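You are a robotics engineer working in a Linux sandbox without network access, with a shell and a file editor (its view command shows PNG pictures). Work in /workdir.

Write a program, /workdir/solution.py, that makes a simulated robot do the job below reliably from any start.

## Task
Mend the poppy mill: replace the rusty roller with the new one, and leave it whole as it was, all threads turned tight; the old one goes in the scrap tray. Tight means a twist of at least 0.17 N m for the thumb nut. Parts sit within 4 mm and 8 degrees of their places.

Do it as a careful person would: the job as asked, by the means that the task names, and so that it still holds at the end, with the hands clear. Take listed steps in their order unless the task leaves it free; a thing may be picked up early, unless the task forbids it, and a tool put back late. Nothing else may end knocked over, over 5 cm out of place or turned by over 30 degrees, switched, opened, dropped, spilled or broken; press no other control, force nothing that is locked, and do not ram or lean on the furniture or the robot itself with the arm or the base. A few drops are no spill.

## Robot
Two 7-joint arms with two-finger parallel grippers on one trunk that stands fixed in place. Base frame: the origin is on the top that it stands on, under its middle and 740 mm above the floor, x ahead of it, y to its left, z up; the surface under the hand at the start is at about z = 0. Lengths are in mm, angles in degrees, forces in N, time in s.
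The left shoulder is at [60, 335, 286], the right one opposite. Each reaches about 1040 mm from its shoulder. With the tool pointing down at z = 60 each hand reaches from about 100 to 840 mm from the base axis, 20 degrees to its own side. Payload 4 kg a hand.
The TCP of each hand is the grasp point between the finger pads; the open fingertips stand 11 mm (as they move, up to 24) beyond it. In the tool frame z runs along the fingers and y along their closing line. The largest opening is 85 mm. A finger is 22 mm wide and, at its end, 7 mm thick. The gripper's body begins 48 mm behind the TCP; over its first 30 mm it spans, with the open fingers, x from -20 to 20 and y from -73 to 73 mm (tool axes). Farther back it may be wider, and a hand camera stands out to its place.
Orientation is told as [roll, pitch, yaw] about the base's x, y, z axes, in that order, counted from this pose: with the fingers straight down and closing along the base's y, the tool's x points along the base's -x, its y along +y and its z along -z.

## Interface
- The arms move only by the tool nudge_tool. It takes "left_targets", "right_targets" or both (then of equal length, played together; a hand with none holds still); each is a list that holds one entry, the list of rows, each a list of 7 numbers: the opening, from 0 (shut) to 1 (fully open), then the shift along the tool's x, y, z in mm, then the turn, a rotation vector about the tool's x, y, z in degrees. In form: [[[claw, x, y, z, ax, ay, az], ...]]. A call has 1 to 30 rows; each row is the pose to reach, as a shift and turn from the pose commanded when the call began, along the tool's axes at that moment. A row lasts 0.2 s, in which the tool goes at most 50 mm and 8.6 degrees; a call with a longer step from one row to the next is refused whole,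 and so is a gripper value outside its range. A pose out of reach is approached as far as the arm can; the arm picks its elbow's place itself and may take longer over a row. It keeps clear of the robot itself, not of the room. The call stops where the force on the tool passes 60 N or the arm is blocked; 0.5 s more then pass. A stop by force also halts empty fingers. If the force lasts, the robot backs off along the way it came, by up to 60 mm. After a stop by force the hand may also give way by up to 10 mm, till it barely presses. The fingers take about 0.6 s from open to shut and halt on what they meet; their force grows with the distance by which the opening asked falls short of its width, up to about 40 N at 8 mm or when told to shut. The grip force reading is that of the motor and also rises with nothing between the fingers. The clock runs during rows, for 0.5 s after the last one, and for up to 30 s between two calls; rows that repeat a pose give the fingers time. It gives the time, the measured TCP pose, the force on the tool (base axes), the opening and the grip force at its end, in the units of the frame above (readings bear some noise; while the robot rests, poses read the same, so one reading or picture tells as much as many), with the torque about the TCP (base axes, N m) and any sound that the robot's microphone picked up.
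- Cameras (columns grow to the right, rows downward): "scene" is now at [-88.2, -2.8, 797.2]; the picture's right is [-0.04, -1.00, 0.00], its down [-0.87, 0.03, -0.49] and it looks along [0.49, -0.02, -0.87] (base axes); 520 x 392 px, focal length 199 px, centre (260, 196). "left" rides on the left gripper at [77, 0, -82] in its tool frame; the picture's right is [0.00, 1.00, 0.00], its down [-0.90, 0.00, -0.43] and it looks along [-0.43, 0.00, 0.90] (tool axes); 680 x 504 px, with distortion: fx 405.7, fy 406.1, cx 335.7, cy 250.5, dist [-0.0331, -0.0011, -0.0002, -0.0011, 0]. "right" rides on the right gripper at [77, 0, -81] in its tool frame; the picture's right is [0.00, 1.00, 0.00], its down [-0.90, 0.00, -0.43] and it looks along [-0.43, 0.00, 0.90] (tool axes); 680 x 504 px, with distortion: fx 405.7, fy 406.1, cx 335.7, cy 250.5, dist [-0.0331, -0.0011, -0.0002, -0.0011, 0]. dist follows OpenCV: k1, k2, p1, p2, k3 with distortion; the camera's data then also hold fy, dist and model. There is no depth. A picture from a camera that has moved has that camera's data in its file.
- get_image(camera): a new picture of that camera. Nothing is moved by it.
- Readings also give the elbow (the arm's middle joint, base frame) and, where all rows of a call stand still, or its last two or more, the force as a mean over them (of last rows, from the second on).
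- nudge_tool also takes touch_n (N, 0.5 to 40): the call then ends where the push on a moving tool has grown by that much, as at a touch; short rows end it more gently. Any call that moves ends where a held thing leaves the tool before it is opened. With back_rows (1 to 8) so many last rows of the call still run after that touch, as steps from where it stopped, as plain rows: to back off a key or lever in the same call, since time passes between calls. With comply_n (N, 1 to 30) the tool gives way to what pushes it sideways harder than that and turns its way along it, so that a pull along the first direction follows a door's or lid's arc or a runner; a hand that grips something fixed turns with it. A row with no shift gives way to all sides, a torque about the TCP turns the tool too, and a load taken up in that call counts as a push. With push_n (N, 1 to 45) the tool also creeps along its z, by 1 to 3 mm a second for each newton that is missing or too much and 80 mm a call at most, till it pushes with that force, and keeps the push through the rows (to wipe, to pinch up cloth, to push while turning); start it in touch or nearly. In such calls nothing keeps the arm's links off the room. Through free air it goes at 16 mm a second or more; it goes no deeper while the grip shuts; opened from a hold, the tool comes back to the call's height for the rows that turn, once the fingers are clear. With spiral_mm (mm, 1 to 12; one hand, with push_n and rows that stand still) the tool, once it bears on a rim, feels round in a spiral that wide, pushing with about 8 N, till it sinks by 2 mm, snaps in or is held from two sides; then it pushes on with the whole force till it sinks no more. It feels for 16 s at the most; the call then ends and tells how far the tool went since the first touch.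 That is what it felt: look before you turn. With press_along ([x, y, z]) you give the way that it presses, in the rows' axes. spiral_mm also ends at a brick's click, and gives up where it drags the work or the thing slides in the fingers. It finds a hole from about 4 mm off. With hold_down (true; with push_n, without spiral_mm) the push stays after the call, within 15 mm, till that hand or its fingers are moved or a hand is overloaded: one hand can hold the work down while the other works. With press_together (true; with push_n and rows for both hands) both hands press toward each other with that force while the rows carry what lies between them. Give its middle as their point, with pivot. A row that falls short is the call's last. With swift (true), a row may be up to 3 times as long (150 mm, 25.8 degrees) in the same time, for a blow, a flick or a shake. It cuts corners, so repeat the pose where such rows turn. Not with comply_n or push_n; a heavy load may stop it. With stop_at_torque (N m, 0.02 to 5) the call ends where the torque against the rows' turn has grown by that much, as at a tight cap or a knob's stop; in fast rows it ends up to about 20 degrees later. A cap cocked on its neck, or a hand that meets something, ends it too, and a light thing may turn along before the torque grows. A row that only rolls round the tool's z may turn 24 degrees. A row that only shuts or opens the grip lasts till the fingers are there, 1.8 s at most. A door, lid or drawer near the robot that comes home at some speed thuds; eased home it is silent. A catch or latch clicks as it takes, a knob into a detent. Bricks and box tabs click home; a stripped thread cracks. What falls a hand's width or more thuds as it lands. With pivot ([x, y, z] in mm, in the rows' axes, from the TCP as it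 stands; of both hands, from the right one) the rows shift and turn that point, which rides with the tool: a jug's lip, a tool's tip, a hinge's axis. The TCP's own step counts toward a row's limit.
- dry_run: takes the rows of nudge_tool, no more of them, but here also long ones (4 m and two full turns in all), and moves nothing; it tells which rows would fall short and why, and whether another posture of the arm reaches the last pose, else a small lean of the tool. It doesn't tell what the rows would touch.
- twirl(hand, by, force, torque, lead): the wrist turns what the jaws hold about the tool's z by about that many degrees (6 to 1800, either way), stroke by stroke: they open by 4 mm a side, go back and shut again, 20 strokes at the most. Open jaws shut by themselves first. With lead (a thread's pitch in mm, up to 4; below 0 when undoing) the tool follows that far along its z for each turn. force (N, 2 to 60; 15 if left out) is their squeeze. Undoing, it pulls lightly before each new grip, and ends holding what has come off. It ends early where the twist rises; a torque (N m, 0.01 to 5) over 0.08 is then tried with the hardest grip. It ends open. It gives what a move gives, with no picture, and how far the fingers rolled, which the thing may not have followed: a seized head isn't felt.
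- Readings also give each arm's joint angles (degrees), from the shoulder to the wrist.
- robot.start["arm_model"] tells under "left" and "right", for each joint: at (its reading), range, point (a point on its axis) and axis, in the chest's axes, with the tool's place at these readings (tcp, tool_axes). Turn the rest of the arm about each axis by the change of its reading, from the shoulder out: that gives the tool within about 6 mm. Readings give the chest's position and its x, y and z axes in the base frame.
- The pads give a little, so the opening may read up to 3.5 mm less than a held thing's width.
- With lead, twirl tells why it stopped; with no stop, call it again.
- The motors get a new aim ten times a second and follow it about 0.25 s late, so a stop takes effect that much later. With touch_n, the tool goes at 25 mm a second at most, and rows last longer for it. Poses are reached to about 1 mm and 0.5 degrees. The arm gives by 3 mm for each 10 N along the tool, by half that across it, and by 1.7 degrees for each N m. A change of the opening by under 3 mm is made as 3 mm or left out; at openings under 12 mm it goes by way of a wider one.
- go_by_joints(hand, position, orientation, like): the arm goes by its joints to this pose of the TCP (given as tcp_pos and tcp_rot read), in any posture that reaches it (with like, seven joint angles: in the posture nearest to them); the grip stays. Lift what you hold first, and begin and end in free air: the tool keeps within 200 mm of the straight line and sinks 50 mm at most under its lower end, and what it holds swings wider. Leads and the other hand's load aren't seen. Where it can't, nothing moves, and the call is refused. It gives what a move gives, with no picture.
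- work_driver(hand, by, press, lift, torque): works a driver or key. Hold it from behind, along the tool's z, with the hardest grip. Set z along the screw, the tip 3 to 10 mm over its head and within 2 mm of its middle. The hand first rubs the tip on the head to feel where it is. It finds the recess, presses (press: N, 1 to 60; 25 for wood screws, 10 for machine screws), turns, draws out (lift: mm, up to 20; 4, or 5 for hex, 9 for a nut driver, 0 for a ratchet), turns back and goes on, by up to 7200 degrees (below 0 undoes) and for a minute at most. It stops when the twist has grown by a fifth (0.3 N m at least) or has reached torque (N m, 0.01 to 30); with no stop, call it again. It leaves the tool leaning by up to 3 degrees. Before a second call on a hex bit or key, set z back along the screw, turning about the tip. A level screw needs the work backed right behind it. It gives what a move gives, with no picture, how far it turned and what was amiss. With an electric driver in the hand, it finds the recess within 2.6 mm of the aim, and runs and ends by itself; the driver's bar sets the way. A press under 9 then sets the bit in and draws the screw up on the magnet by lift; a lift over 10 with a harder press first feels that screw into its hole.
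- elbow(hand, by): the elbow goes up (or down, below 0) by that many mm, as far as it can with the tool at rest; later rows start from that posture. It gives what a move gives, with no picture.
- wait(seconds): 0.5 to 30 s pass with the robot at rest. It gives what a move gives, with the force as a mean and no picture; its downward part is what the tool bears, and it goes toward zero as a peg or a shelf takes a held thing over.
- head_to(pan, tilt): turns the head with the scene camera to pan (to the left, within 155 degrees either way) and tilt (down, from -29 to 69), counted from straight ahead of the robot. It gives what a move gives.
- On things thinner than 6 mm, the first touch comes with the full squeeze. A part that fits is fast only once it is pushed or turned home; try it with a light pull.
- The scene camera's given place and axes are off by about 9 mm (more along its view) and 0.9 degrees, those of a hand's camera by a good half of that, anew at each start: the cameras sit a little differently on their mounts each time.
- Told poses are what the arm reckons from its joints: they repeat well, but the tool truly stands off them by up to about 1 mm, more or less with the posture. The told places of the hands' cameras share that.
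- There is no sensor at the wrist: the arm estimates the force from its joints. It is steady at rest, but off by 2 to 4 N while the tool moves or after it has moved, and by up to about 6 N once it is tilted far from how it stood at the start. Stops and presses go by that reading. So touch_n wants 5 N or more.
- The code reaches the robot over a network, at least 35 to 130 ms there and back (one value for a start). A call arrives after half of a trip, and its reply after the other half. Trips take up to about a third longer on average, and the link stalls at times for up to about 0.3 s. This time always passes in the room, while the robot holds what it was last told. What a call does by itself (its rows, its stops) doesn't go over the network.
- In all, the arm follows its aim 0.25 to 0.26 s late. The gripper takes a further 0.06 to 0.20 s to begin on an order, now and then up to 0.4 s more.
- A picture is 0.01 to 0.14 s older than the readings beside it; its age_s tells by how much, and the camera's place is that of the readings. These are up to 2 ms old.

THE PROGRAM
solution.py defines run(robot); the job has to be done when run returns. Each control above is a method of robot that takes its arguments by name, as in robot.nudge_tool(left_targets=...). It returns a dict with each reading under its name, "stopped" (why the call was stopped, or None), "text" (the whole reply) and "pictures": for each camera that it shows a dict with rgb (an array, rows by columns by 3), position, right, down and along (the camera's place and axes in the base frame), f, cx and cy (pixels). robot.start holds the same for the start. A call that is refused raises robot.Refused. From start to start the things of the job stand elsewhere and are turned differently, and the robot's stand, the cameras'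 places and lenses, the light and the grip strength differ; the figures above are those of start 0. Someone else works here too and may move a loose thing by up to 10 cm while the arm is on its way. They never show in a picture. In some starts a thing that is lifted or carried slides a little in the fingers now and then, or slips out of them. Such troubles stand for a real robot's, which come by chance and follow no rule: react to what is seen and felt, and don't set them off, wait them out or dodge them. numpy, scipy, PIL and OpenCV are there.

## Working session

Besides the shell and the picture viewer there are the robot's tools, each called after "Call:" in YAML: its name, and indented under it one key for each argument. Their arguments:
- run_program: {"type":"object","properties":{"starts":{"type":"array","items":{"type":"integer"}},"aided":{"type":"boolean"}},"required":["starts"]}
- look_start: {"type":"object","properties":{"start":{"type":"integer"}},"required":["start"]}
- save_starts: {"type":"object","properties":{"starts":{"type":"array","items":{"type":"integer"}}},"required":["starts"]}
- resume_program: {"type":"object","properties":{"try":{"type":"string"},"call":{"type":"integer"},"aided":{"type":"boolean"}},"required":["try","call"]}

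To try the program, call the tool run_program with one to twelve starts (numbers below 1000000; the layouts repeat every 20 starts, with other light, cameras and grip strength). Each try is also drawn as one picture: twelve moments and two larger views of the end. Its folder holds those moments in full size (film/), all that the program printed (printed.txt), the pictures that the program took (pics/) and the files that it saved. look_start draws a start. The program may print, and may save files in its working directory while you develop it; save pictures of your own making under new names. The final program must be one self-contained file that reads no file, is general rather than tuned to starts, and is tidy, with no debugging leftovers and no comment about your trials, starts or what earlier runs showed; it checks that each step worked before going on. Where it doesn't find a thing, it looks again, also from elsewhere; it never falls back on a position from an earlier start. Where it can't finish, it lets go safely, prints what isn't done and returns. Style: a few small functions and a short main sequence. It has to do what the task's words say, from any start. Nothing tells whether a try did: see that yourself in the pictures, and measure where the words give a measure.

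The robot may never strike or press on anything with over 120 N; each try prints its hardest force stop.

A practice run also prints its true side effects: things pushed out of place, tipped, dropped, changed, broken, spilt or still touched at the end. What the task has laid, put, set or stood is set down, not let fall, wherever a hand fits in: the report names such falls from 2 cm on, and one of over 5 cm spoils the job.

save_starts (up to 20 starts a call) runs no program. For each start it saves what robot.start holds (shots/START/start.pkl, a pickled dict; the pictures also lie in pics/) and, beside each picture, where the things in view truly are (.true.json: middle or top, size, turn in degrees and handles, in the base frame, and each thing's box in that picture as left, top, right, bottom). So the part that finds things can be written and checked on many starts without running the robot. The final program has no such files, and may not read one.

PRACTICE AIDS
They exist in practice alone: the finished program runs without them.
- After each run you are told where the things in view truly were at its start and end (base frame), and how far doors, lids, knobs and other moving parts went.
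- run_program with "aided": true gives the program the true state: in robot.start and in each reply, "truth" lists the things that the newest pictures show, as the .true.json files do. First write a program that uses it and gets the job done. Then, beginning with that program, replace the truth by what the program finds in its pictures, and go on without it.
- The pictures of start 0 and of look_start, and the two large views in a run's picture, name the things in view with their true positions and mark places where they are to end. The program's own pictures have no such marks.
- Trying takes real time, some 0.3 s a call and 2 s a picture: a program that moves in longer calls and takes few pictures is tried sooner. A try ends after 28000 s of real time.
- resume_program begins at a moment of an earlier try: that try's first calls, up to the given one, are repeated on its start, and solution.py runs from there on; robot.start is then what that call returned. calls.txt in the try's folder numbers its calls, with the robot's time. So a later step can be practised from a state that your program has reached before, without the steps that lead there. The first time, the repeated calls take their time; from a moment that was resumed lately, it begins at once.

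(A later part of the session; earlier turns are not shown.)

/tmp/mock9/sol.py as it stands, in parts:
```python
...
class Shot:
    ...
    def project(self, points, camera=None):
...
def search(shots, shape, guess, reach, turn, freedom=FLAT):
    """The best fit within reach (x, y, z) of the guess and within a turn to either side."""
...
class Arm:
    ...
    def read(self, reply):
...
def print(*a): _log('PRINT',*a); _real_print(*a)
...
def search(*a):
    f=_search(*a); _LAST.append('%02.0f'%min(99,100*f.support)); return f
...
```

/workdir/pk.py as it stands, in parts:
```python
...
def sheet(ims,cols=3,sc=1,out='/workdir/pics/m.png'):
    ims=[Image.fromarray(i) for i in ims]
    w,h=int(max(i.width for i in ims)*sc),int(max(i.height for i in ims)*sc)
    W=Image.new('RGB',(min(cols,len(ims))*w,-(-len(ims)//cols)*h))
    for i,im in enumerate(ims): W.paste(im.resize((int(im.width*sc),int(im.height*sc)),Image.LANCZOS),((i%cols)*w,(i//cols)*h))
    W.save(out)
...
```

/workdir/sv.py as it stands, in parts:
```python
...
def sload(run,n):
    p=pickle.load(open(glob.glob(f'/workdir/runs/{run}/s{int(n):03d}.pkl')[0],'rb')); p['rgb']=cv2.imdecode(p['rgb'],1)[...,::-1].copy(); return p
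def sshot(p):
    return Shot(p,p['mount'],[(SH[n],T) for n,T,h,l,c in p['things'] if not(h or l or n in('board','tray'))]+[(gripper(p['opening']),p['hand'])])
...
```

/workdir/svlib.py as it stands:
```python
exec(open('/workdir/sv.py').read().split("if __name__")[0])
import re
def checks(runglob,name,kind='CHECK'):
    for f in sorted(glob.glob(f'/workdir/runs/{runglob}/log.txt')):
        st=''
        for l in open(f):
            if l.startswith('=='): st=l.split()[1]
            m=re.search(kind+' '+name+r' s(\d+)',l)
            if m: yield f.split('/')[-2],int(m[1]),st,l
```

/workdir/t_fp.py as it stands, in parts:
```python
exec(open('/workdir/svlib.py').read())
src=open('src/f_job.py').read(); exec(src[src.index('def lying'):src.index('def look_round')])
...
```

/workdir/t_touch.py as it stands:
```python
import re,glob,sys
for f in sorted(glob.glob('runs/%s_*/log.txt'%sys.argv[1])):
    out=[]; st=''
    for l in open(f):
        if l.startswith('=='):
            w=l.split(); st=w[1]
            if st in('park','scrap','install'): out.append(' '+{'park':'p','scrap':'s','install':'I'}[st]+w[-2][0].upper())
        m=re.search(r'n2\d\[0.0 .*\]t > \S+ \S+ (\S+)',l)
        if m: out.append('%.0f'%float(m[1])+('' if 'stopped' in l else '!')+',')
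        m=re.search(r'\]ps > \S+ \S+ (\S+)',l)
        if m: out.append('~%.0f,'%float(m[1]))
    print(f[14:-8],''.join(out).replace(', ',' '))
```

Call:
run_program:
  starts: [215,219,323,325,328,329,331,333,334,336,337,338]
  aided: true

```text
start 215: the program ran to its end; ended at 57 s after 17 calls; force stops 0; side effects: none; picture: runs/013_start215/film.png
truly, at the start (base frame, mm): poppy mill stand middle [267.0, 42.0, 66.0], turned -107.0 degrees; crank roller middle [277.0, 16.0, 64.0], turned -107.0 degrees; roller middle [371.0, 332.0, 31.0], turned -72.0 degrees; bearing bridge middle [267.0, 42.0, 94.0], turned -107.0 degrees; poppy hopper middle [267.0, 42.0, 141.0], turned -107.0 degrees; thumb nut middle [279.0, 81.0, 114.0], turned -107.0 degrees; thumb nut middle [255.0, 3.0, 114.0], turned -107.0 degrees; rusty roller middle [250.0, 48.0, 76.0], turned -107.0 degrees; scrap tray top [310.0, -215.0, 18.0], turned -90.0 degrees; scrap tray middle [310.0, -215.0, 25.0], turned -90.0 degrees; poppy mill leaflet middle [585.0, 50.0, 133.0], turned -90.0 degrees; poppy mill board middle [310.0, 50.0, 17.0], turned -90.0 degrees
truly, at the end (base frame, mm): poppy mill stand middle [267.0, 42.0, 66.0], turned -107.0 degrees; crank roller middle [277.0, 16.0, 64.0], turned -107.0 degrees; roller middle [371.0, 332.0, 31.0], turned -72.0 degrees; bearing bridge middle [267.0, 42.0, 94.0], turned -107.0 degrees; poppy hopper middle [267.0, 42.0, 141.0], turned -107.0 degrees; thumb nut middle [279.0, 81.0, 114.0], turned -107.0 degrees; thumb nut middle [255.0, 3.0, 114.0], turned -107.0 degrees; rusty roller middle [250.0, 48.0, 76.0], turned -107.0 degrees; scrap tray top [310.0, -215.0, 18.0], turned -90.0 degrees
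Stopped: it found no way there; nothing moved. Not done: park the hopper, park the thumb nut, park the thumb nut, park the bridge, scrap the rusty roller, install the new roller, install the bridge, install the thumb nut, install the thumb nut, install the hopper.

start 219: the program ran to its end; ended at 1036 s after 471 calls; force stops 0; side effects: none; picture: runs/013_start219/film.png
truly, at the start (base frame, mm): poppy mill stand middle [398.0, 48.0, 66.0], turned -54.0 degrees; crank roller middle [426.0, 40.0, 64.0], turned -54.0 degrees; roller middle [382.0, 233.0, 31.0], turned 79.0 degrees; bearing bridge middle [398.0, 48.0, 94.0], turned -54.0 degrees; poppy hopper middle [398.0, 48.0, 141.0], turned -54.0 degrees; thumb nut middle [374.0, 82.0, 114.0], turned -54.0 degrees; thumb nut middle [422.0, 15.0, 114.0], turned -54.0 degrees; rusty roller middle [384.0, 38.0, 76.0], turned -54.0 degrees; scrap tray top [349.0, -261.0, 18.0], turned -88.0 degrees; scrap tray middle [349.0, -261.0, 25.0], turned -88.0 degrees; poppy mill leaflet middle [635.0, -3.0, 133.0], turned -89.0 degrees; poppy mill board middle [339.0, 4.0, 17.0], turned -88.0 degrees
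truly, at the end (base frame, mm): poppy mill stand middle [399.0, 47.0, 66.0], turned -55.0 degrees; crank roller middle [426.0, 39.0, 64.0], turned -55.0 degrees; roller middle [384.0, 37.0, 76.0], turned 125.0 degrees; bearing bridge middle [399.0, 46.0, 94.0], turned -55.0 degrees; poppy hopper middle [400.0, 46.0, 140.0], turned -55.0 degrees; thumb nut middle [375.0, 81.0, 114.0], turned -45.0 degrees; thumb nut middle [422.0, 14.0, 114.0], turned -72.0 degrees; rusty roller middle [343.0, -260.0, 35.0], turned -88.0 degrees; scrap tray top [349.0, -261.0, 18.0], turned -88.0 degrees; scrap tray middle [349.0, -261.0, 25.0], turned -88.0 degrees
On the way to install the hopper: it did not come up with the hand
The mill is mended, and the rusty roller is in the scrap tray.

start 323: the program ran to its end; ended at 948 s after 468 calls; force stops 0; side effects: none; picture: runs/013_start323/film.png
truly, at the start (base frame, mm): poppy mill stand middle [335.0, -67.0, 66.0], turned -69.0 degrees; crank roller middle [360.0, -81.0, 64.0], turned -69.0 degrees; roller middle [394.0, 252.0, 31.0], turned -107.0 degrees; bearing bridge middle [335.0, -67.0, 94.0], turned -69.0 degrees; poppy hopper middle [335.0, -67.0, 141.0], turned -69.0 degrees; thumb nut middle [350.0, -105.0, 114.0], turned -69.0 degrees; rusty roller middle [319.0, -73.0, 76.0], turned -69.0 degrees; scrap tray top [330.0, -279.0, 18.0], turned -91.0 degrees; poppy mill leaflet middle [635.0, 0.0, 133.0], turned -90.0 degrees; scrap tray middle [330.0, -279.0, 25.0], turned -91.0 degrees; poppy mill board middle [334.0, -14.0, 17.0], turned -91.0 degrees
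truly, at the end (base frame, mm): poppy mill stand middle [334.0, -67.0, 66.0], turned -70.0 degrees; crank roller middle [358.0, -82.0, 64.0], turned -70.0 degrees; roller middle [317.0, -72.0, 76.0], turned -70.0 degrees; bearing bridge middle [334.0, -67.0, 94.0], turned -69.0 degrees; poppy hopper middle [333.0, -68.0, 140.0], turned -69.0 degrees; thumb nut middle [319.0, -29.0, 114.0], turned -79.0 degrees; rusty roller middle [325.0, -278.0, 35.0], turned -91.0 degrees; scrap tray top [329.0, -279.0, 18.0], turned -91.0 degrees; scrap tray middle [329.0, -279.0, 25.0], turned -91.0 degrees
On the way to install the bridge: it slipped out of the fingers
The mill is mended, and the rusty roller is in the scrap tray.

start 325: the program ran to its end; ended at 986 s after 448 calls; force stops 0; side effects: none; picture: runs/013_start325/film.png
truly, at the start (base frame, mm): poppy mill stand middle [378.0, 23.0, 66.0], turned -84.0 degrees; crank roller middle [398.0, 3.0, 64.0], turned -84.0 degrees; roller middle [256.0, 202.0, 31.0], turned 77.0 degrees; bearing bridge middle [378.0, 23.0, 94.0], turned -84.0 degrees; poppy hopper middle [378.0, 23.0, 141.0], turned -84.0 degrees; thumb nut middle [374.0, 64.0, 114.0], turned -84.0 degrees; thumb nut middle [382.0, -17.0, 114.0], turned -84.0 degrees; rusty roller middle [360.0, 22.0, 76.0], turned -84.0 degrees; scrap tray top [301.0, -227.0, 18.0], turned -91.0 degrees; scrap tray middle [301.0, -227.0, 25.0], turned -91.0 degrees; poppy mill leaflet middle [585.0, 50.0, 133.0], turned -90.0 degrees; poppy mill board middle [304.0, 38.0, 17.0], turned -91.0 degrees
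truly, at the end (base frame, mm): poppy mill stand middle [378.0, 22.0, 66.0], turned -84.0 degrees; crank roller middle [398.0, 2.0, 64.0], turned -84.0 degrees; roller middle [360.0, 20.0, 76.0], turned 96.0 degrees; bearing bridge middle [377.0, 22.0, 94.0], turned -84.0 degrees; poppy hopper middle [378.0, 22.0, 140.0], turned -84.0 degrees; rusty roller middle [307.0, -227.0, 35.0], turned -91.0 degrees; scrap tray top [301.0, -227.0, 18.0], turned -91.0 degrees; scrap tray middle [301.0, -227.0, 25.0], turned -91.0 degrees
The mill is mended, and the rusty roller is in the scrap tray.

start 328: the program ran to its end; ended at 241 s after 104 calls; force stops 0; side effects: none; picture: runs/013_start328/film.png
truly, at the start (base frame, mm): poppy mill stand middle [346.0, -15.0, 66.0], turned -106.0 degrees; crank roller middle [357.0, -41.0, 64.0], turned -106.0 degrees; roller middle [382.0, 283.0, 31.0], turned 73.0 degrees; bearing bridge middle [346.0, -15.0, 94.0], turned -106.0 degrees; poppy hopper middle [346.0, -15.0, 141.0], turned -106.0 degrees; thumb nut middle [357.0, 25.0, 114.0], turned -106.0 degrees; thumb nut middle [335.0, -54.0, 114.0], turned -106.0 degrees; rusty roller middle [329.0, -10.0, 76.0], turned -106.0 degrees; scrap tray top [314.0, -261.0, 18.0], turned -92.0 degrees; scrap tray middle [314.0, -261.0, 25.0], turned -92.0 degrees; poppy mill leaflet middle [624.0, -54.0, 133.0], turned -89.0 degrees; poppy mill board middle [325.0, 4.0, 17.0], turned -92.0 degrees
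truly, at the end (base frame, mm): poppy mill stand middle [346.0, -15.0, 66.0], turned -106.0 degrees; crank roller middle [357.0, -41.0, 64.0], turned -106.0 degrees; roller middle [384.0, 282.0, 31.0], turned 73.0 degrees; bearing bridge middle [346.0, -15.0, 94.0], turned -106.0 degrees; poppy hopper middle [424.0, -310.0, 49.0], turned -93.0 degrees; thumb nut middle [357.0, 25.0, 114.0], turned -106.0 degrees; thumb nut middle [335.0, -54.0, 114.0], turned -106.0 degrees; rusty roller middle [328.0, -10.0, 76.0], turned -106.0 degrees; scrap tray top [314.0, -261.0, 18.0], turned -92.0 degrees; scrap tray middle [314.0, -261.0, 25.0], turned -92.0 degrees
On the way to park the hopper: it slipped out of the fingers
Stopped: the hopper is not to be found. Not done: park the hopper, park the thumb nut, park the thumb nut, park the bridge, scrap the rusty roller, install the new roller, install the bridge, install the thumb nut, install the thumb nut, install the hopper.

start 329: the program ran to its end; ended at 245 s after 116 calls; force stops 0; side effects: none; picture: runs/013_start329/film.png
truly, at the start (base frame, mm): poppy mill stand middle [342.0, -100.0, 66.0], turned -110.0 degrees; crank roller middle [351.0, -127.0, 64.0], turned -110.0 degrees; roller middle [313.0, 212.0, 31.0], turned -100.0 degrees; bearing bridge middle [342.0, -100.0, 94.0], turned -110.0 degrees; poppy hopper middle [342.0, -100.0, 141.0], turned -110.0 degrees; thumb nut middle [328.0, -139.0, 114.0], turned -110.0 degrees; rusty roller middle [326.0, -94.0, 76.0], turned -110.0 degrees; scrap tray top [360.0, -315.0, 18.0], turned -90.0 degrees; poppy mill leaflet middle [635.0, -50.0, 133.0], turned -90.0 degrees; poppy mill board middle [360.0, -50.0, 17.0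], turned -90.0 degrees; scrap tray middle [360.0, -315.0, 25.0], turned -90.0 degrees
truly, at the end (base frame, mm): poppy mill stand middle [342.0, -100.0, 66.0], turned -110.0 degrees; crank roller middle [351.0, -127.0, 64.0], turned -110.0 degrees; roller middle [313.0, 212.0, 31.0], turned -100.0 degrees; bearing bridge middle [342.0, -100.0, 94.0], turned -110.0 degrees; poppy hopper middle [342.0, -100.0, 141.0], turned -110.0 degrees; thumb nut middle [328.0, -139.0, 114.0], turned -110.0 degrees; rusty roller middle [326.0, -94.0, 76.0], turned -110.0 degrees; scrap tray top [360.0, -315.0, 18.0], turned -90.0 degrees; scrap tray middle [360.0, -315.0, 25.0], turned -90.0 degrees
On the way to park the hopper: the mill is not where it was
On the way to park the hopper: the mill is not where it was
On the way to park the hopper: the mill is not where it was
On the way to park the hopper: the mill is not where it was
On the way to park the hopper: the mill is not where it was
On the way to park the hopper: the mill is not where it was
On the way to park the hopper: the mill is not where it was
On the way to park the hopper: the mill is not where it was
On the way to park the hopper: the mill is not where it was
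On the way to park the hopper: the mill is not where it was
On the way to park the hopper: the mill is not where it was
On the way to park the hopper: the mill is not where it was
Stopped: too many mishaps with the hopper. Not done: park the hopper, park the thumb nut, park the thumb nut, park the bridge, scrap the rusty roller, install the new roller, install the bridge, install the thumb nut, install the thumb nut, install the hopper.

start 331: the program ran to its end; ended at 939 s after 446 calls; force stops 0; side effects: none; picture: runs/013_start331/film.png
truly, at the start (base frame, mm): poppy mill stand middle [302.0, -93.0, 66.0], turned -50.0 degrees; crank roller middle [330.0, -99.0, 64.0], turned -50.0 degrees; roller middle [331.0, 310.0, 31.0], turned -3.0 degrees; bearing bridge middle [302.0, -93.0, 94.0], turned -50.0 degrees; poppy hopper middle [302.0, -93.0, 141.0], turned -50.0 degrees; thumb nut middle [276.0, -62.0, 114.0], turned -50.0 degrees; rusty roller middle [289.0, -105.0, 76.0], turned -50.0 degrees; scrap tray top [301.0, -283.0, 18.0], turned -90.0 degrees; poppy mill board middle [300.0, -18.0, 17.0], turned -90.0 degrees; poppy mill leaflet middle [586.0, -65.0, 133.0], turned -91.0 degrees; scrap tray middle [301.0, -283.0, 25.0], turned -90.0 degrees
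truly, at the end (base frame, mm): poppy mill stand middle [301.0, -94.0, 66.0], turned -50.0 degrees; crank roller middle [329.0, -100.0, 64.0], turned -50.0 degrees; roller middle [287.0, -106.0, 76.0], turned -49.0 degrees; bearing bridge middle [301.0, -94.0, 94.0], turned -49.0 degrees; poppy hopper middle [301.0, -94.0, 140.0], turned -50.0 degrees; thumb nut middle [274.0, -63.0, 114.0], turned -60.0 degrees; thumb nut middle [327.0, -126.0, 114.0], turned -51.0 degrees; rusty roller middle [298.0, -284.0, 35.0], turned -90.0 degrees; scrap tray top [301.0, -283.0, 18.0], turned -90.0 degrees; scrap tray middle [301.0, -283.0, 25.0], turned -90.0 degrees
The mill is mended, and the rusty roller is in the scrap tray.

start 333: the program ran to its end; ended at 1026 s after 460 calls; force stops 0; side effects: none; picture: runs/013_start333/film.png
truly, at the start (base frame, mm): poppy mill stand middle [252.0, 135.0, 66.0], turned -65.0 degrees; crank roller middle [278.0, 122.0, 64.0], turned -65.0 degrees; roller middle [386.0, 361.0, 31.0], turned -113.0 degrees; bearing bridge middle [252.0, 135.0, 94.0], turned -65.0 degrees; poppy hopper middle [252.0, 135.0, 141.0], turned -65.0 degrees; thumb nut middle [235.0, 172.0, 114.0], turned -65.0 degrees; thumb nut middle [269.0, 98.0, 114.0], turned -65.0 degrees; rusty roller middle [236.0, 127.0, 76.0], turned -65.0 degrees; scrap tray top [315.0, -128.0, 18.0], turned -91.0 degrees; scrap tray middle [315.0, -128.0, 25.0], turned -91.0 degrees; poppy mill leaflet middle [623.0, 92.0, 133.0], turned -86.0 degrees; poppy mill board middle [321.0, 137.0, 17.0], turned -91.0 degrees
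truly, at the end (base frame, mm): poppy mill stand middle [252.0, 134.0, 66.0], turned -65.0 degrees; crank roller middle [277.0, 121.0, 64.0], turned -65.0 degrees; roller middle [236.0, 127.0, 76.0], turned -65.0 degrees; bearing bridge middle [252.0, 135.0, 94.0], turned -66.0 degrees; poppy hopper middle [379.0, -99.0, 52.0], turned -91.0 degrees; thumb nut middle [235.0, 171.0, 114.0], turned -56.0 degrees; thumb nut middle [269.0, 97.0, 114.0], turned -78.0 degrees; rusty roller middle [309.0, -127.0, 35.0], turned -91.0 degrees; scrap tray top [315.0, -128.0, 18.0], turned -91.0 degrees
On the way to install the hopper: it slipped out of the fingers
Stopped: the hopper is not to be found. Not done: install the hopper.

start 334: the program ran to its end; ended at 889 s after 432 calls; force stops 0; side effects: none; picture: runs/013_start334/film.png
truly, at the start (base frame, mm): poppy mill stand middle [365.0, -59.0, 66.0], turned -59.0 degrees; crank roller middle [392.0, -69.0, 64.0], turned -59.0 degrees; roller middle [337.0, 202.0, 33.0], turned -93.0 degrees; bearing bridge middle [365.0, -59.0, 94.0], turned -59.0 degrees; poppy hopper middle [365.0, -59.0, 141.0], turned -59.0 degrees; thumb nut middle [344.0, -24.0, 114.0], turned -59.0 degrees; thumb nut middle [386.0, -94.0, 114.0], turned -59.0 degrees; rusty roller middle [350.0, -68.0, 76.0], turned -59.0 degrees; scrap tray top [310.0, -297.0, 18.0], turned -93.0 degrees; scrap tray middle [310.0, -297.0, 25.0], turned -93.0 degrees; poppy mill leaflet middle [635.0, -50.0, 133.0], turned -90.0 degrees; poppy mill board middle [324.0, -32.0, 17.0], turned -93.0 degrees
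truly, at the end (base frame, mm): poppy mill stand middle [364.0, -61.0, 66.0], turned -59.0 degrees; crank roller middle [391.0, -71.0, 64.0], turned -59.0 degrees; roller middle [348.0, -70.0, 76.0], turned -59.0 degrees; bearing bridge middle [365.0, -61.0, 94.0], turned -59.0 degrees; poppy hopper middle [365.0, -62.0, 140.0], turned -59.0 degrees; thumb nut middle [343.0, -26.0, 114.0], turned -44.0 degrees; rusty roller middle [320.0, -297.0, 35.0], turned -93.0 degrees; scrap tray top [310.0, -297.0, 18.0], turned -93.0 degrees; scrap tray middle [310.0, -297.0, 25.0], turned -93.0 degrees
The mill is mended, and the rusty roller is in the scrap tray.

start 336: the program ran to its end; ended at 911 s after 433 calls; force stops 0; side effects: none; picture: runs/013_start336/film.png
truly, at the start (base frame, mm): poppy mill stand middle [266.0, -104.0, 66.0], turned -109.0 degrees; crank roller middle [276.0, -131.0, 64.0], turned -109.0 degrees; roller middle [370.0, 189.0, 31.0], turned -103.0 degrees; bearing bridge middle [266.0, -104.0, 94.0], turned -109.0 degrees; poppy hopper middle [266.0, -104.0, 141.0], turned -109.0 degrees; thumb nut middle [253.0, -142.0, 114.0], turned -109.0 degrees; rusty roller middle [249.0, -98.0, 76.0], turned -109.0 degrees; scrap tray top [330.0, -326.0, 18.0], turned -88.0 degrees; poppy mill leaflet middle [634.0, -57.0, 133.0], turned -89.0 degrees; poppy mill board middle [320.0, -61.0, 17.0], turned -88.0 degrees; scrap tray middle [330.0, -326.0, 25.0], turned -88.0 degrees
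truly, at the end (base frame, mm): poppy mill stand middle [266.0, -104.0, 66.0], turned -109.0 degrees; crank roller middle [275.0, -131.0, 64.0], turned -109.0 degrees; roller middle [249.0, -98.0, 76.0], turned -109.0 degrees; bearing bridge middle [266.0, -104.0, 94.0], turned -109.0 degrees; poppy hopper middle [265.0, -104.0, 140.0], turned -109.0 degrees; thumb nut middle [279.0, -65.0, 114.0], turned -120.0 degrees; rusty roller middle [325.0, -327.0, 35.0], turned -88.0 degrees; scrap tray top [330.0, -327.0, 18.0], turned -88.0 degrees; scrap tray middle [330.0, -327.0, 25.0], turned -88.0 degrees
The mill is mended, and the rusty roller is in the scrap tray.

start 337: the program ran to its end; ended at 111 s after 41 calls; force stops 0; side effects: none; picture: runs/013_start337/film.png
truly, at the start (base frame, mm): poppy mill stand middle [329.0, -165.0, 66.0], turned -59.0 degrees; crank roller middle [356.0, -175.0, 64.0], turned -59.0 degrees; roller middle [421.0, 155.0, 31.0], turned -77.0 degrees; bearing bridge middle [329.0, -165.0, 94.0], turned -59.0 degrees; poppy hopper middle [329.0, -165.0, 141.0], turned -59.0 degrees; thumb nut middle [308.0, -130.0, 114.0], turned -59.0 degrees; rusty roller middle [314.0, -174.0, 76.0], turned -59.0 degrees; scrap tray top [343.0, -356.0, 18.0], turned -90.0 degrees; poppy mill leaflet middle [635.0, -100.0, 133.0], turned -90.0 degrees; scrap tray middle [343.0, -356.0, 25.0], turned -90.0 degrees; poppy mill board middle [341.0, -91.0, 17.0], turned -90.0 degrees
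truly, at the end (base frame, mm): poppy mill stand middle [329.0, -165.0, 66.0], turned -59.0 degrees; crank roller middle [356.0, -175.0, 64.0], turned -59.0 degrees; roller middle [421.0, 155.0, 31.0], turned -77.0 degrees; bearing bridge middle [329.0, -165.0, 94.0], turned -59.0 degrees; poppy hopper middle [329.0, -165.0, 141.0], turned -59.0 degrees; thumb nut middle [308.0, -130.0, 114.0], turned -59.0 degrees; thumb nut middle [351.0, -200.0, 114.0], turned -59.0 degrees; rusty roller middle [314.0, -174.0, 76.0], turned -59.0 degrees; scrap tray top [343.0, -356.0, 18.0], turned -90.0 degrees; scrap tray middle [343.0, -356.0, 25.0], turned -90.0 degrees
Stopped: it found no way there; nothing moved. Not done: park the hopper, park the thumb nut, park the thumb nut, park the bridge, scrap the rusty roller, install the new roller, install the bridge, install the thumb nut, install the thumb nut, install the hopper.

start 338: the program ran to its end; ended at 1128 s after 536 calls; force stops 0; side effects: none; picture: runs/013_start338/film.png
truly, at the start (base frame, mm): poppy mill stand middle [338.0, -148.0, 66.0], turned -63.0 degrees; crank roller middle [364.0, -160.0, 64.0], turned -63.0 degrees; roller middle [322.0, 220.0, 31.0], turned -180.0 degrees; bearing bridge middle [338.0, -148.0, 94.0], turned -63.0 degrees; poppy hopper middle [338.0, -148.0, 141.0], turned -63.0 degrees; thumb nut middle [319.0, -111.0, 114.0], turned -63.0 degrees; thumb nut middle [357.0, -184.0, 114.0], turned -63.0 degrees; rusty roller middle [322.0, -156.0, 76.0], turned -63.0 degrees; scrap tray top [287.0, -339.0, 18.0], turned -90.0 degrees; poppy mill leaflet middle [577.0, -102.0, 133.0], turned -90.0 degrees; scrap tray middle [287.0, -339.0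, 25.0], turned -90.0 degrees; poppy mill board middle [288.0, -74.0, 17.0], turned -90.0 degrees
truly, at the end (base frame, mm): poppy mill stand middle [337.0, -149.0, 66.0], turned -64.0 degrees; crank roller middle [363.0, -161.0, 64.0], turned -64.0 degrees; roller middle [321.0, -156.0, 76.0], turned 116.0 degrees; bearing bridge middle [338.0, -148.0, 94.0], turned -63.0 degrees; poppy hopper middle [350.0, -356.0, 51.0], turned 90.0 degrees; thumb nut middle [319.0, -112.0, 114.0], turned -75.0 degrees; thumb nut middle [355.0, -185.0, 114.0], turned -69.0 degrees; rusty roller middle [278.0, -339.0, 35.0], turned -90.0 degrees; scrap tray top [287.0, -339.0, 18.0], turned -90.0 degrees; scrap tray middle [287.0, -339.0, 25.0], turned -90.0 degrees
On the way to park the thumb nut: it slipped out of the fingers
On the way to install the hopper: the hopper is not where it was
On the way to install the hopper: it slipped out of the fingers
Stopped: the hopper is not to be found. Not done: install the hopper.
```

```bash
cd /workdir; for r in 328 333; do echo $r; python3 lv.py 013/$r 'PRINT.*slipped' 7 0 | cut -c1-125; done;  echo 338; python3 lv.py 013/338 'PRINT.*slipped' 6 0 -a| cut -c1-125; echo 323; python3 lv.py 013/323 'PRINT.*slipped' 6 0 | cut -c1-125; echo 219;  python3 lv.py 013/219 'PRINT' 4 0 | cut -c1-125; python3 t_touch.py 013
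```

```text
328
#54 r c1.0 z-0 > 345.9 -14.6 180.8 y-106 o85.3 F -1 -1 -1 
#55 r c1.0 z1 > 346.3 -14.3 179.6 y-106 o85.3 F -1 -1 0 
#56 r c0.0 z0 > 346.4 -14.2 179.7 y-106 o57.7 F -1 -1 1 
#57 r c0.0 z-28t > 346.5 -14.0 208.0 y-106 o57.7 F -2 -1 -2 
== park hopper rt256
#58 r c0.0 z-60 > 347.0 -13.8 268.1 y-106 o57.7 F 0 -1 0 
#59 r go_by > 426.3 -247.9 268.6 y-93 o0.0 F -2 -1 0 J 10 12 -2 101 0 67 74 heard: thud stopped (right hand): the held thing 
PRINT On the way to park the hopper: it slipped out of the fingers
333
#415 r c1.0 z30t > 425.8 -104.3 96.2 y-91 o85.2 F 0 1 4 
   CHECK hopper s69 85 at 425.9 -104 14 -91.6 0 0 moved 0 0 0 -0.1 ERR 0 -0.1 -0.3
#417 r c1.0 z-1 > 425.9 -104.1 97.5 y-92 o85.2 F 1 1 2 
#418 r c0.0 z0 > 426.0 -104.1 97.5 y-92 o57.6 F 0 0 2 
#419 r c0.0 z-28t > 426.0 -104.1 126.0 y-92 o57.6 F 0 0 -1 
== install hopper rt1634
#420 r c0.0 z-142 > 425.9 -104.3 267.2 y-92 o35.6 F 1 1 1 heard: thud the held thing left the tool; the commanded pose is now
PRINT On the way to install the hopper: it slipped out of the fingers
338
== park nut rt740
#183 r c0.0 z-35 > 319.2 -112.2 205.4 y-25 o24.5 F 2 1 -2 
#184 r c0.0 z0 r114 > 319.5 -112.1 205.3 y-139 o24.5 F 0 0 -2 
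#185 r go_by > 249.9 -12.3 205.1 y-121 o24.5 F 0 0 -2 J 57 15 -2 109 0 56 -0
#186 r c0.0 z138 > 249.4 -12.4 67.1 y-120 o24.5 F 1 0 -1 
#187 r c0.0 z35t > 250.0 -12.4 54.8 y-120 o0.0 F 0 0 0 TOUCH
PRINT On the way to park the nut: it slipped out of the fingers
   CHECK hopper s78 99 at 397.3 -354 14 89.6 0 0 moved -0.3 0.1 0 0 ERR 0 -0.3 -0.3
#475 r c1.0 z-0 > 397.3 -353.5 97.0 y90 o85.0 F 0 -1 0 
#476 r c0.0 z0 > 397.4 -353.4 97.2 y90 o57.7 F 0 -1 2 
#477 r c0.0 z-28t > 397.9 -353.5 125.1 y90 o57.7 F 1 1 -1 
== install hopper rt1738
#478 r c0.0 z-143 > 398.7 -353.7 267.0 y89 o0.0 F 0 -1 -1 the held thing left the tool; the commanded pose is now the measure
PRINT On the way to install the hopper: it slipped out of the fingers
323
   CHECK bridge s45 87 at 268.9 150.9 14 -91.2 0 0 moved 0.2 0.1 0 0 ERR 0.1 -0.1 0
#282 r c0.0 z0 > 269.1 151.2 46.5 y-91 o56.0 F -2 1 1 
#283 r c0.0 z-28t > 268.9 151.0 74.5 y-91 o56.0 F -1 0 1 
== install bridge rt980
#284 r c0.0 z-136 > 269.7 150.3 211.1 y-91 o56.0 F -1 0 0 
#285 r go_by > 324.3 42.1 213.5 y-82 o0.0 F 1 -1 1 J 57 25 4 93 -2 62 46 heard: thud stopped (right hand): the held thing lef
PRINT On the way to install the bridge: it slipped out of the fingers
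219
#430 r c1.0 z-0 > 263.8 -85.1 97.6 y-88 o85.1 F -2 1 -1 
#431 r c0.0 z0 > 263.9 -85.1 97.7 y-88 o57.7 F -1 1 -1 
#432 r c0.0 z-28t > 263.6 -85.9 125.6 y-88 o37.2 F 0 0 -2 the held thing left the tool; the commanded pose is now the measure
#433 r c0.0 z28t > 263.8 -85.4 97.4 y-88 o0.0 F 0 1 -1 
PRINT On the way to install the hopper: it did not come up with the hand
215 
219  pH97 pN39 pN39 pB46 sR72 IR109 IB114 IN138 IN142,~137 IH189,~180,
323  pH102,102 pN39 pN39 pB46 sR67 IR108 IB IB114 IN138 IN137 IH195,~186,
325  pH98 pN39 pN39 pB46 sR66 IR109 IB114 IN138 IN139 IH188,~180,
328  pH
329 
331  pH97 pN39 pN40 pB46 sR66 IR109 IB115 IN138 IN138 IH180,
333  pH103,104 pN39 pN40 pB46 sR72,72 IR109 IB114 IN138 IN143,~137 IH
334  pH97 pN39 pN39 pB47 sR67 IR127,~106 IB114 IN139 IN139 IH180,
336  pH98 pN40 pN39 pB45 sR67 IR109 IB114 IN138 IN138 IH189,~180,
337 
338  pH100 pN39 pN55 pN40 pB46 sR68 IR109 IB114 IN138 IN144,~138 IH pH104,104 IH
```

```bash
cd /workdir && cat > tv.py <<'E'
# crops round a thing (truth): python3 tv.py n=poppy\ hopper r=90 012/301:28 ...  (r=mm half size)
exec(open('/workdir/svlib.py').read())
ims=[]; R=70; N='thumb nut'; W=260
for a in sys.argv[1:]:
    if a[:2]=='r=': R=int(a[2:]); continue
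    if a[:2]=='w=': W=int(a[2:]); continue
    if a[:2]=='n=': N=a[2:]; continue
    run,n=a.split(':'); p=sload(run.replace('/','_start'),n); s=sshot(p); h=[T for nm,T,h,l,c in p['things'] if h][0][:3,3]
    T=sorted([t for t in p['truth'] or [] if t['name']==N and 'centre' in t],key=lambda t:norm(t['centre']-h)-t.get('tilt',0))
    c=np.array(T[0]['centre']) if T else h; r=int(R*405/norm(c-s.eye)); print(a,T[:1] and [T[0][k] for k in ('centre','yaw','tilt')])
    ims.append(cv2.resize(gam(cv2.getRectSubPix(p['rgb'],(2*r,2*r),tuple(s.project(c))),.6),(W,W),interpolation=cv2.INTER_CUBIC))
sheet(ims,1300//W)
E
grep -h "FIND hopper" runs/013_start3{28,33,38}/log.txt | cut -c1-60; python3 tv.py "n=poppy hopper" r=85 w=320 013/328:18 013/328:19 013/328:22 013/333:70 013/333:71 013/333:73 013/338:79 013/338:80; for r in 215 337; do python3 lv.py 013/$r REFUSED 3 0 | cut -c1-130; done;  python3 lv.py 013/329 PRINT 3 0 | cut -c1-130; python3 lv.py 013/334 'install new' 0 11 | cut -c1-170
```

```text
   FIND hopper s31 1:38/0 10 1:21/0 00 1:62/0 08 04 3:36/0 3
   FIND hopper s80 1:31/0 00 1:23/0 00 1:41/0 13 1:34/0 17 1
   FIND hopper s94 1:50/0 11 06 3:19/0 3:22/0 1:38/0 12 1:49
013/328:18 [[346.0, -15.0, 141.0], -106.0, 0]
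013/328:19 [[424.0, -310.0, 49.0], -93.0, 66]
013/328:22 [[424.0, -310.0, 49.0], -93.0, 66]
013/333:70 [[379.0, -99.0, 52.0], -91.0, 55]
013/333:71 [[379.0, -99.0, 52.0], -91.0, 55]
013/333:73 [[379.0, -99.0, 52.0], -91.0, 55]
013/338:79 [[350.0, -356.0, 51.0], 90.0, 55]
013/338:80 [[350.0, -356.0, 51.0], 90.0, 55]
#12 l go_by > 319.2 570.3 300.2 y-140 o85.3 F 0 0 0 J -40 7 3 100 -0 73 4
#13 r go_by > 220.5 169.4 280.1 y-108 o85.3 F 2 0 1 J 82 31 17 70 -9 80 7
   FIND mill s4 1:40/0 1:40/0 1:38/0 1:62/0 at 266.3 38.5 14 -107.6 0 0 moved 11.3 -44 0 -16.5 ERR 2.8 2.2 -0.3
#15 REFUSED go_by_joints it found no way there; nothing moved
#33 l go_by > 259.5 -210.1 280.4 y110 o85.1 F 0 2 0 J 79 39 20 56 -13 87 8
   FIND mill s10 1:45/0 1:78/0 at 329.3 -164.8 14 -58.8 0 0 moved 0.1 0 0 0.1 ERR -0.1 -0.4 -0.3
#35 r go_by > 388.1 -257.5 274.8 y-148 o85.1 F 0 -1 1 J 0 7 -14 106 2 68 18
#37 REFUSED go_by_joints it found no way there; nothing moved
#46 r go_by > 342.1 -99.9 271.1 y-110 o85.1 F 3 1 -2 J 37 10 -2 102 1 68 30
#47 r c1.0 z41 > 341.2 -100.1 229.8 y-110 o85.1 F 3 1 -1 
   CHECK mill s16 35 at 342 -99.8 14 -110.2 0 0 moved 0 0 0 0 ERR -0.2 -0.1 -0.3
PRINT On the way to park the hopper: the mill is not where it was
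== install new roller rt907
#251 r c0.0 z-138 > 336.0 201.3 229.1 y177 o39.9 F -1 -1 -2 
#252 r go_by > 346.0 -72.0 228.8 y-149 o39.9 F 0 -1 -1 J 42 15 0 104 0 61 -11
#253 r c0.0 z-0 > 345.9 -72.8 228.9 y-0,10,-148 o39.9 F -1 0 -1 
#254 r c0.0 z65 > 346.1 -72.7 163.2 y0,10,-150 o39.9 F -1 -1 -2 
   CHECK new roller s40 91 at 351.9 -70.4 132.2 -149.7 10.1 0.1 moved -0.7 0.9 1.1 -0.2 ERR 0.4 0.3 -0.8
   CHECK mill s41 68 at 365.8 -60.5 14 -59.1 0 0 moved 0 -0.2 0 0 ERR 0.5 0.3 -0.2
#257 r c0.0 z27 > 346.0 -72.4 135.8 y0,10,-149 o39.9 F -1 0 -2 
#258 r c0.0 z34t > 345.8 -72.1 127.0 y0,10,-149 o39.9 F -2 0 -3 TOUCH
#259 r c0.0 z0ps > 344.0 -72.1 106.2 y-0,11,-148 o39.9 F -1 0 1 the right tool went since the first touch: [-1.8, 0.0, -0.2] it sank and bears again, or is held from two 
#260 r c0.5 z0 > 344.3 -72.0 105.9 y0,11,-148 o45.9 F 0 0 2 
#261 r c0.5 z-49 > 344.1 -72.1 156.6 y-0,11,-148 o46.5 F -2 -1 1 
```

View /workdir/pics/m.png

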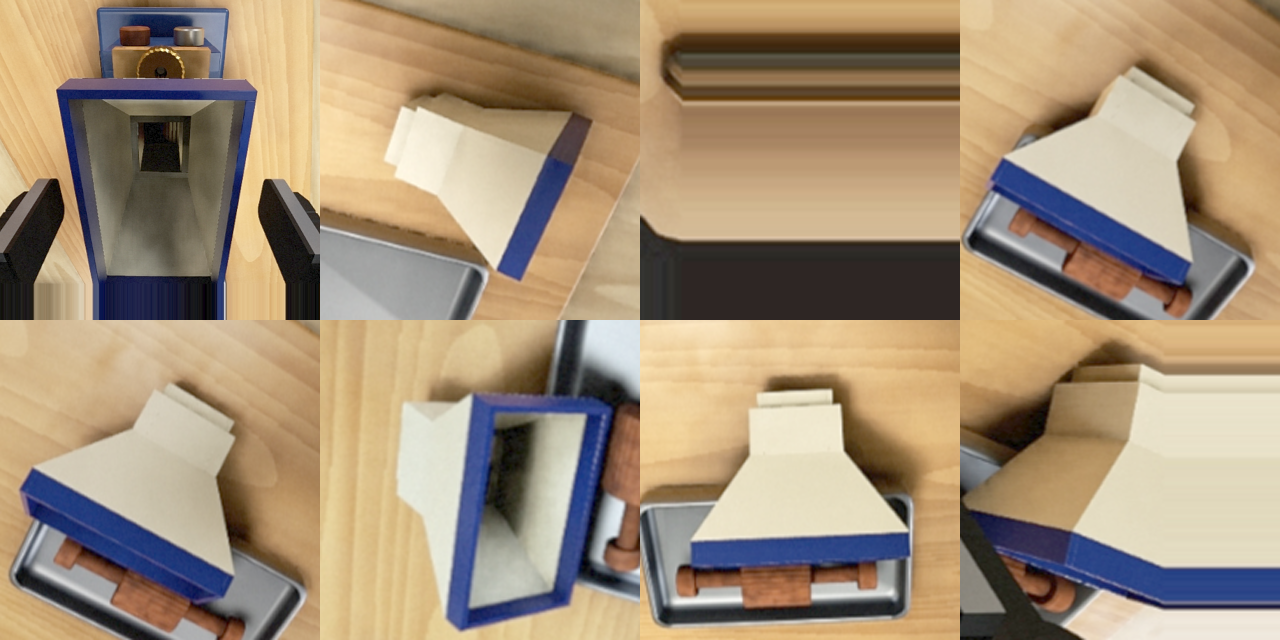

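```bash
cd /workdir
cat > t_sup.py <<'E'
import re,glob,sys,collections
R=collections.defaultdict(list)
for f in sorted(glob.glob('runs/%s_*/log.txt'%sys.argv[1])):
    seen=collections.Counter()
    for l in open(f):
        if l.startswith('=='): st=re.sub(r' rt.*|thumb ','',l[3:].strip()); k=0; inst=seen['install new roller']>0; seen[st]+=1
        m=re.search(r'CHECK (.*?) s(\d+) (\d+)',l)
        if m: k+=1; R[('I ' if inst else 'D ')+st,k,m[1][-6:]].append((int(m[3]),f[-11:-8]+':'+m[2]))
for k,v in R.items(): v.sort(); print(*k,len(v),'min',*v[0],*[x[0] for x in v[1:3]],'med',v[len(v)//2][0],end=' | ')
E
python3 t_sup.py 013; python3 sv.py -c 013/329:16 013/215:1 013/337:9 013/329:15
```

```text
D pick hopper 1 mill 21 min 34 329:30 35 35 med 35 | D pick hopper 2 hopper 9 min 90 331:17 94 96 med 97 | D pick hopper 3 hopper 9 min 73 331:18 91 94 med 96 | D park hopper 1 hopper 8 min 98 333:19 98 99 med 99 | D pick nut 1 mill 16 min 57 323:20 62 66 med 74 | D pick nut 2 mb nut 17 min 75 325:24 76 77 med 86 | D pick nut 3 mb nut 16 min 65 331:22 70 70 med 76 | D park nut 1 mb nut 16 min 78 336:24 79 83 med 92 | D pick bridge 1 mill 8 min 72 331:28 73 75 med 78 | D pick bridge 2 bridge 8 min 75 331:29 81 81 med 88 | D pick bridge 3 bridge 8 min 82 325:33 83 94 med 95 | D park bridge 1 bridge 8 min 72 336:32 77 82 med 84 | D pick rusty roller 1 mill 8 min 57 336:34 60 63 med 66 | D pick rusty roller 2 roller 8 min 69 323:34 70 72 med 75 | D pick rusty roller 3 roller 8 min 43 336:36 49 53 med 59 | D scrap rusty roller 1 tray 8 min 91 333:36 93 93 med 93 | D scrap rusty roller 2 roller 8 min 57 331:37 59 61 med 67 | D pick new roller 1 roller 8 min 61 331:38 68 72 med 74 | D pick new roller 2 roller 8 min 51 334:39 64 66 med 71 | D install new roller 1 roller 8 min 66 331:40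 84 86 med 88 | D install new roller 2 mill 8 min 62 323:41 62 65 med 66 | D install new roller 3 mill 8 min 56 331:42 59 60 med 62 | D install new roller 4 roller 8 min 62 219:43 68 69 med 70 | I pick bridge 1 bridge 9 min 72 336:45 78 80 med 86 | I pick bridge 2 bridge 9 min 76 331:45 80 87 med 87 | I install bridge 1 bridge 8 min 78 331:46 79 80 med 84 | I install bridge 2 mill 8 min 66 331:47 66 69 med 71 | I install bridge 3 mill 8 min 67 331:48 71 72 med 76 | I install bridge 4 bridge 8 min 76 323:54 79 82 med 84 | I pick nut 1 mb nut 16 min 82 338:64 84 86 med 91 | I pick nut 2 mb nut 16 min 71 336:52 72 75 med 83 | I install nut 1 mb nut 16 min 61 331:52 61 62 med 72 | I install nut 2 mill 16 min 58 333:62 60 60 med 68 | I screw_down nut 1 mill 16 min 60 323:68 63 63 med 73 | I screw_down nut 2 mb nut 16 min 80 325:67 81 82 med 84 | I screw_down nut 3 mb nut 16 min 70 331:65 71 72 med 79 | I screw_down nut 4 mill 16 min 58 338:62 60 63 med 70 | I screw_down nut 5 mb nut 16 min 69 323:63 72 73 med 83 | I pick hopper 1 hopper 10 min 97 338:77 98 98 med 99 | I pick hopper 2 hopper 10 min 82 325:72 85 90 med 95 | I install hopper 1 hopper 7 min 55 338:75 84 93 med 93 | I install hopper 2 mill 6 min 50 334:71 67 71 med 71 | I install hopper 3 mill 6 min 44 334:72 48 55 med 57 | I install hopper 4 hopper 6 min 85 219:78 85 95 med 97 | D pick nut 1 mb nut 1 min 96 338:30 med 96 | I park hopper 1 hopper 1 min 99 338:76 med 99 | Traceback (most recent call last):
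  File "/workdir/sv.py", line 16, in <module>
    else: ims.append(draw(s,items,crop='-c' in fl,k=3 if '-c' in fl else 1))
                     ~~~~^^^^^^^^^^^^^^^^^^^^^^^^^^^^^^^^^^^^^^^^^^^^^^^^^^
  File "<string>", line 19, in draw
    return _nx.concatenate(arrs, 0, dtype=dtype, casting=casting)
           ~~~~~~~~~~~~~~~^^^^^^^^^^^^^^^^^^^^^^^^^^^^^^^^^^^^^^^
ValueError: need at least one array to concatenate
```

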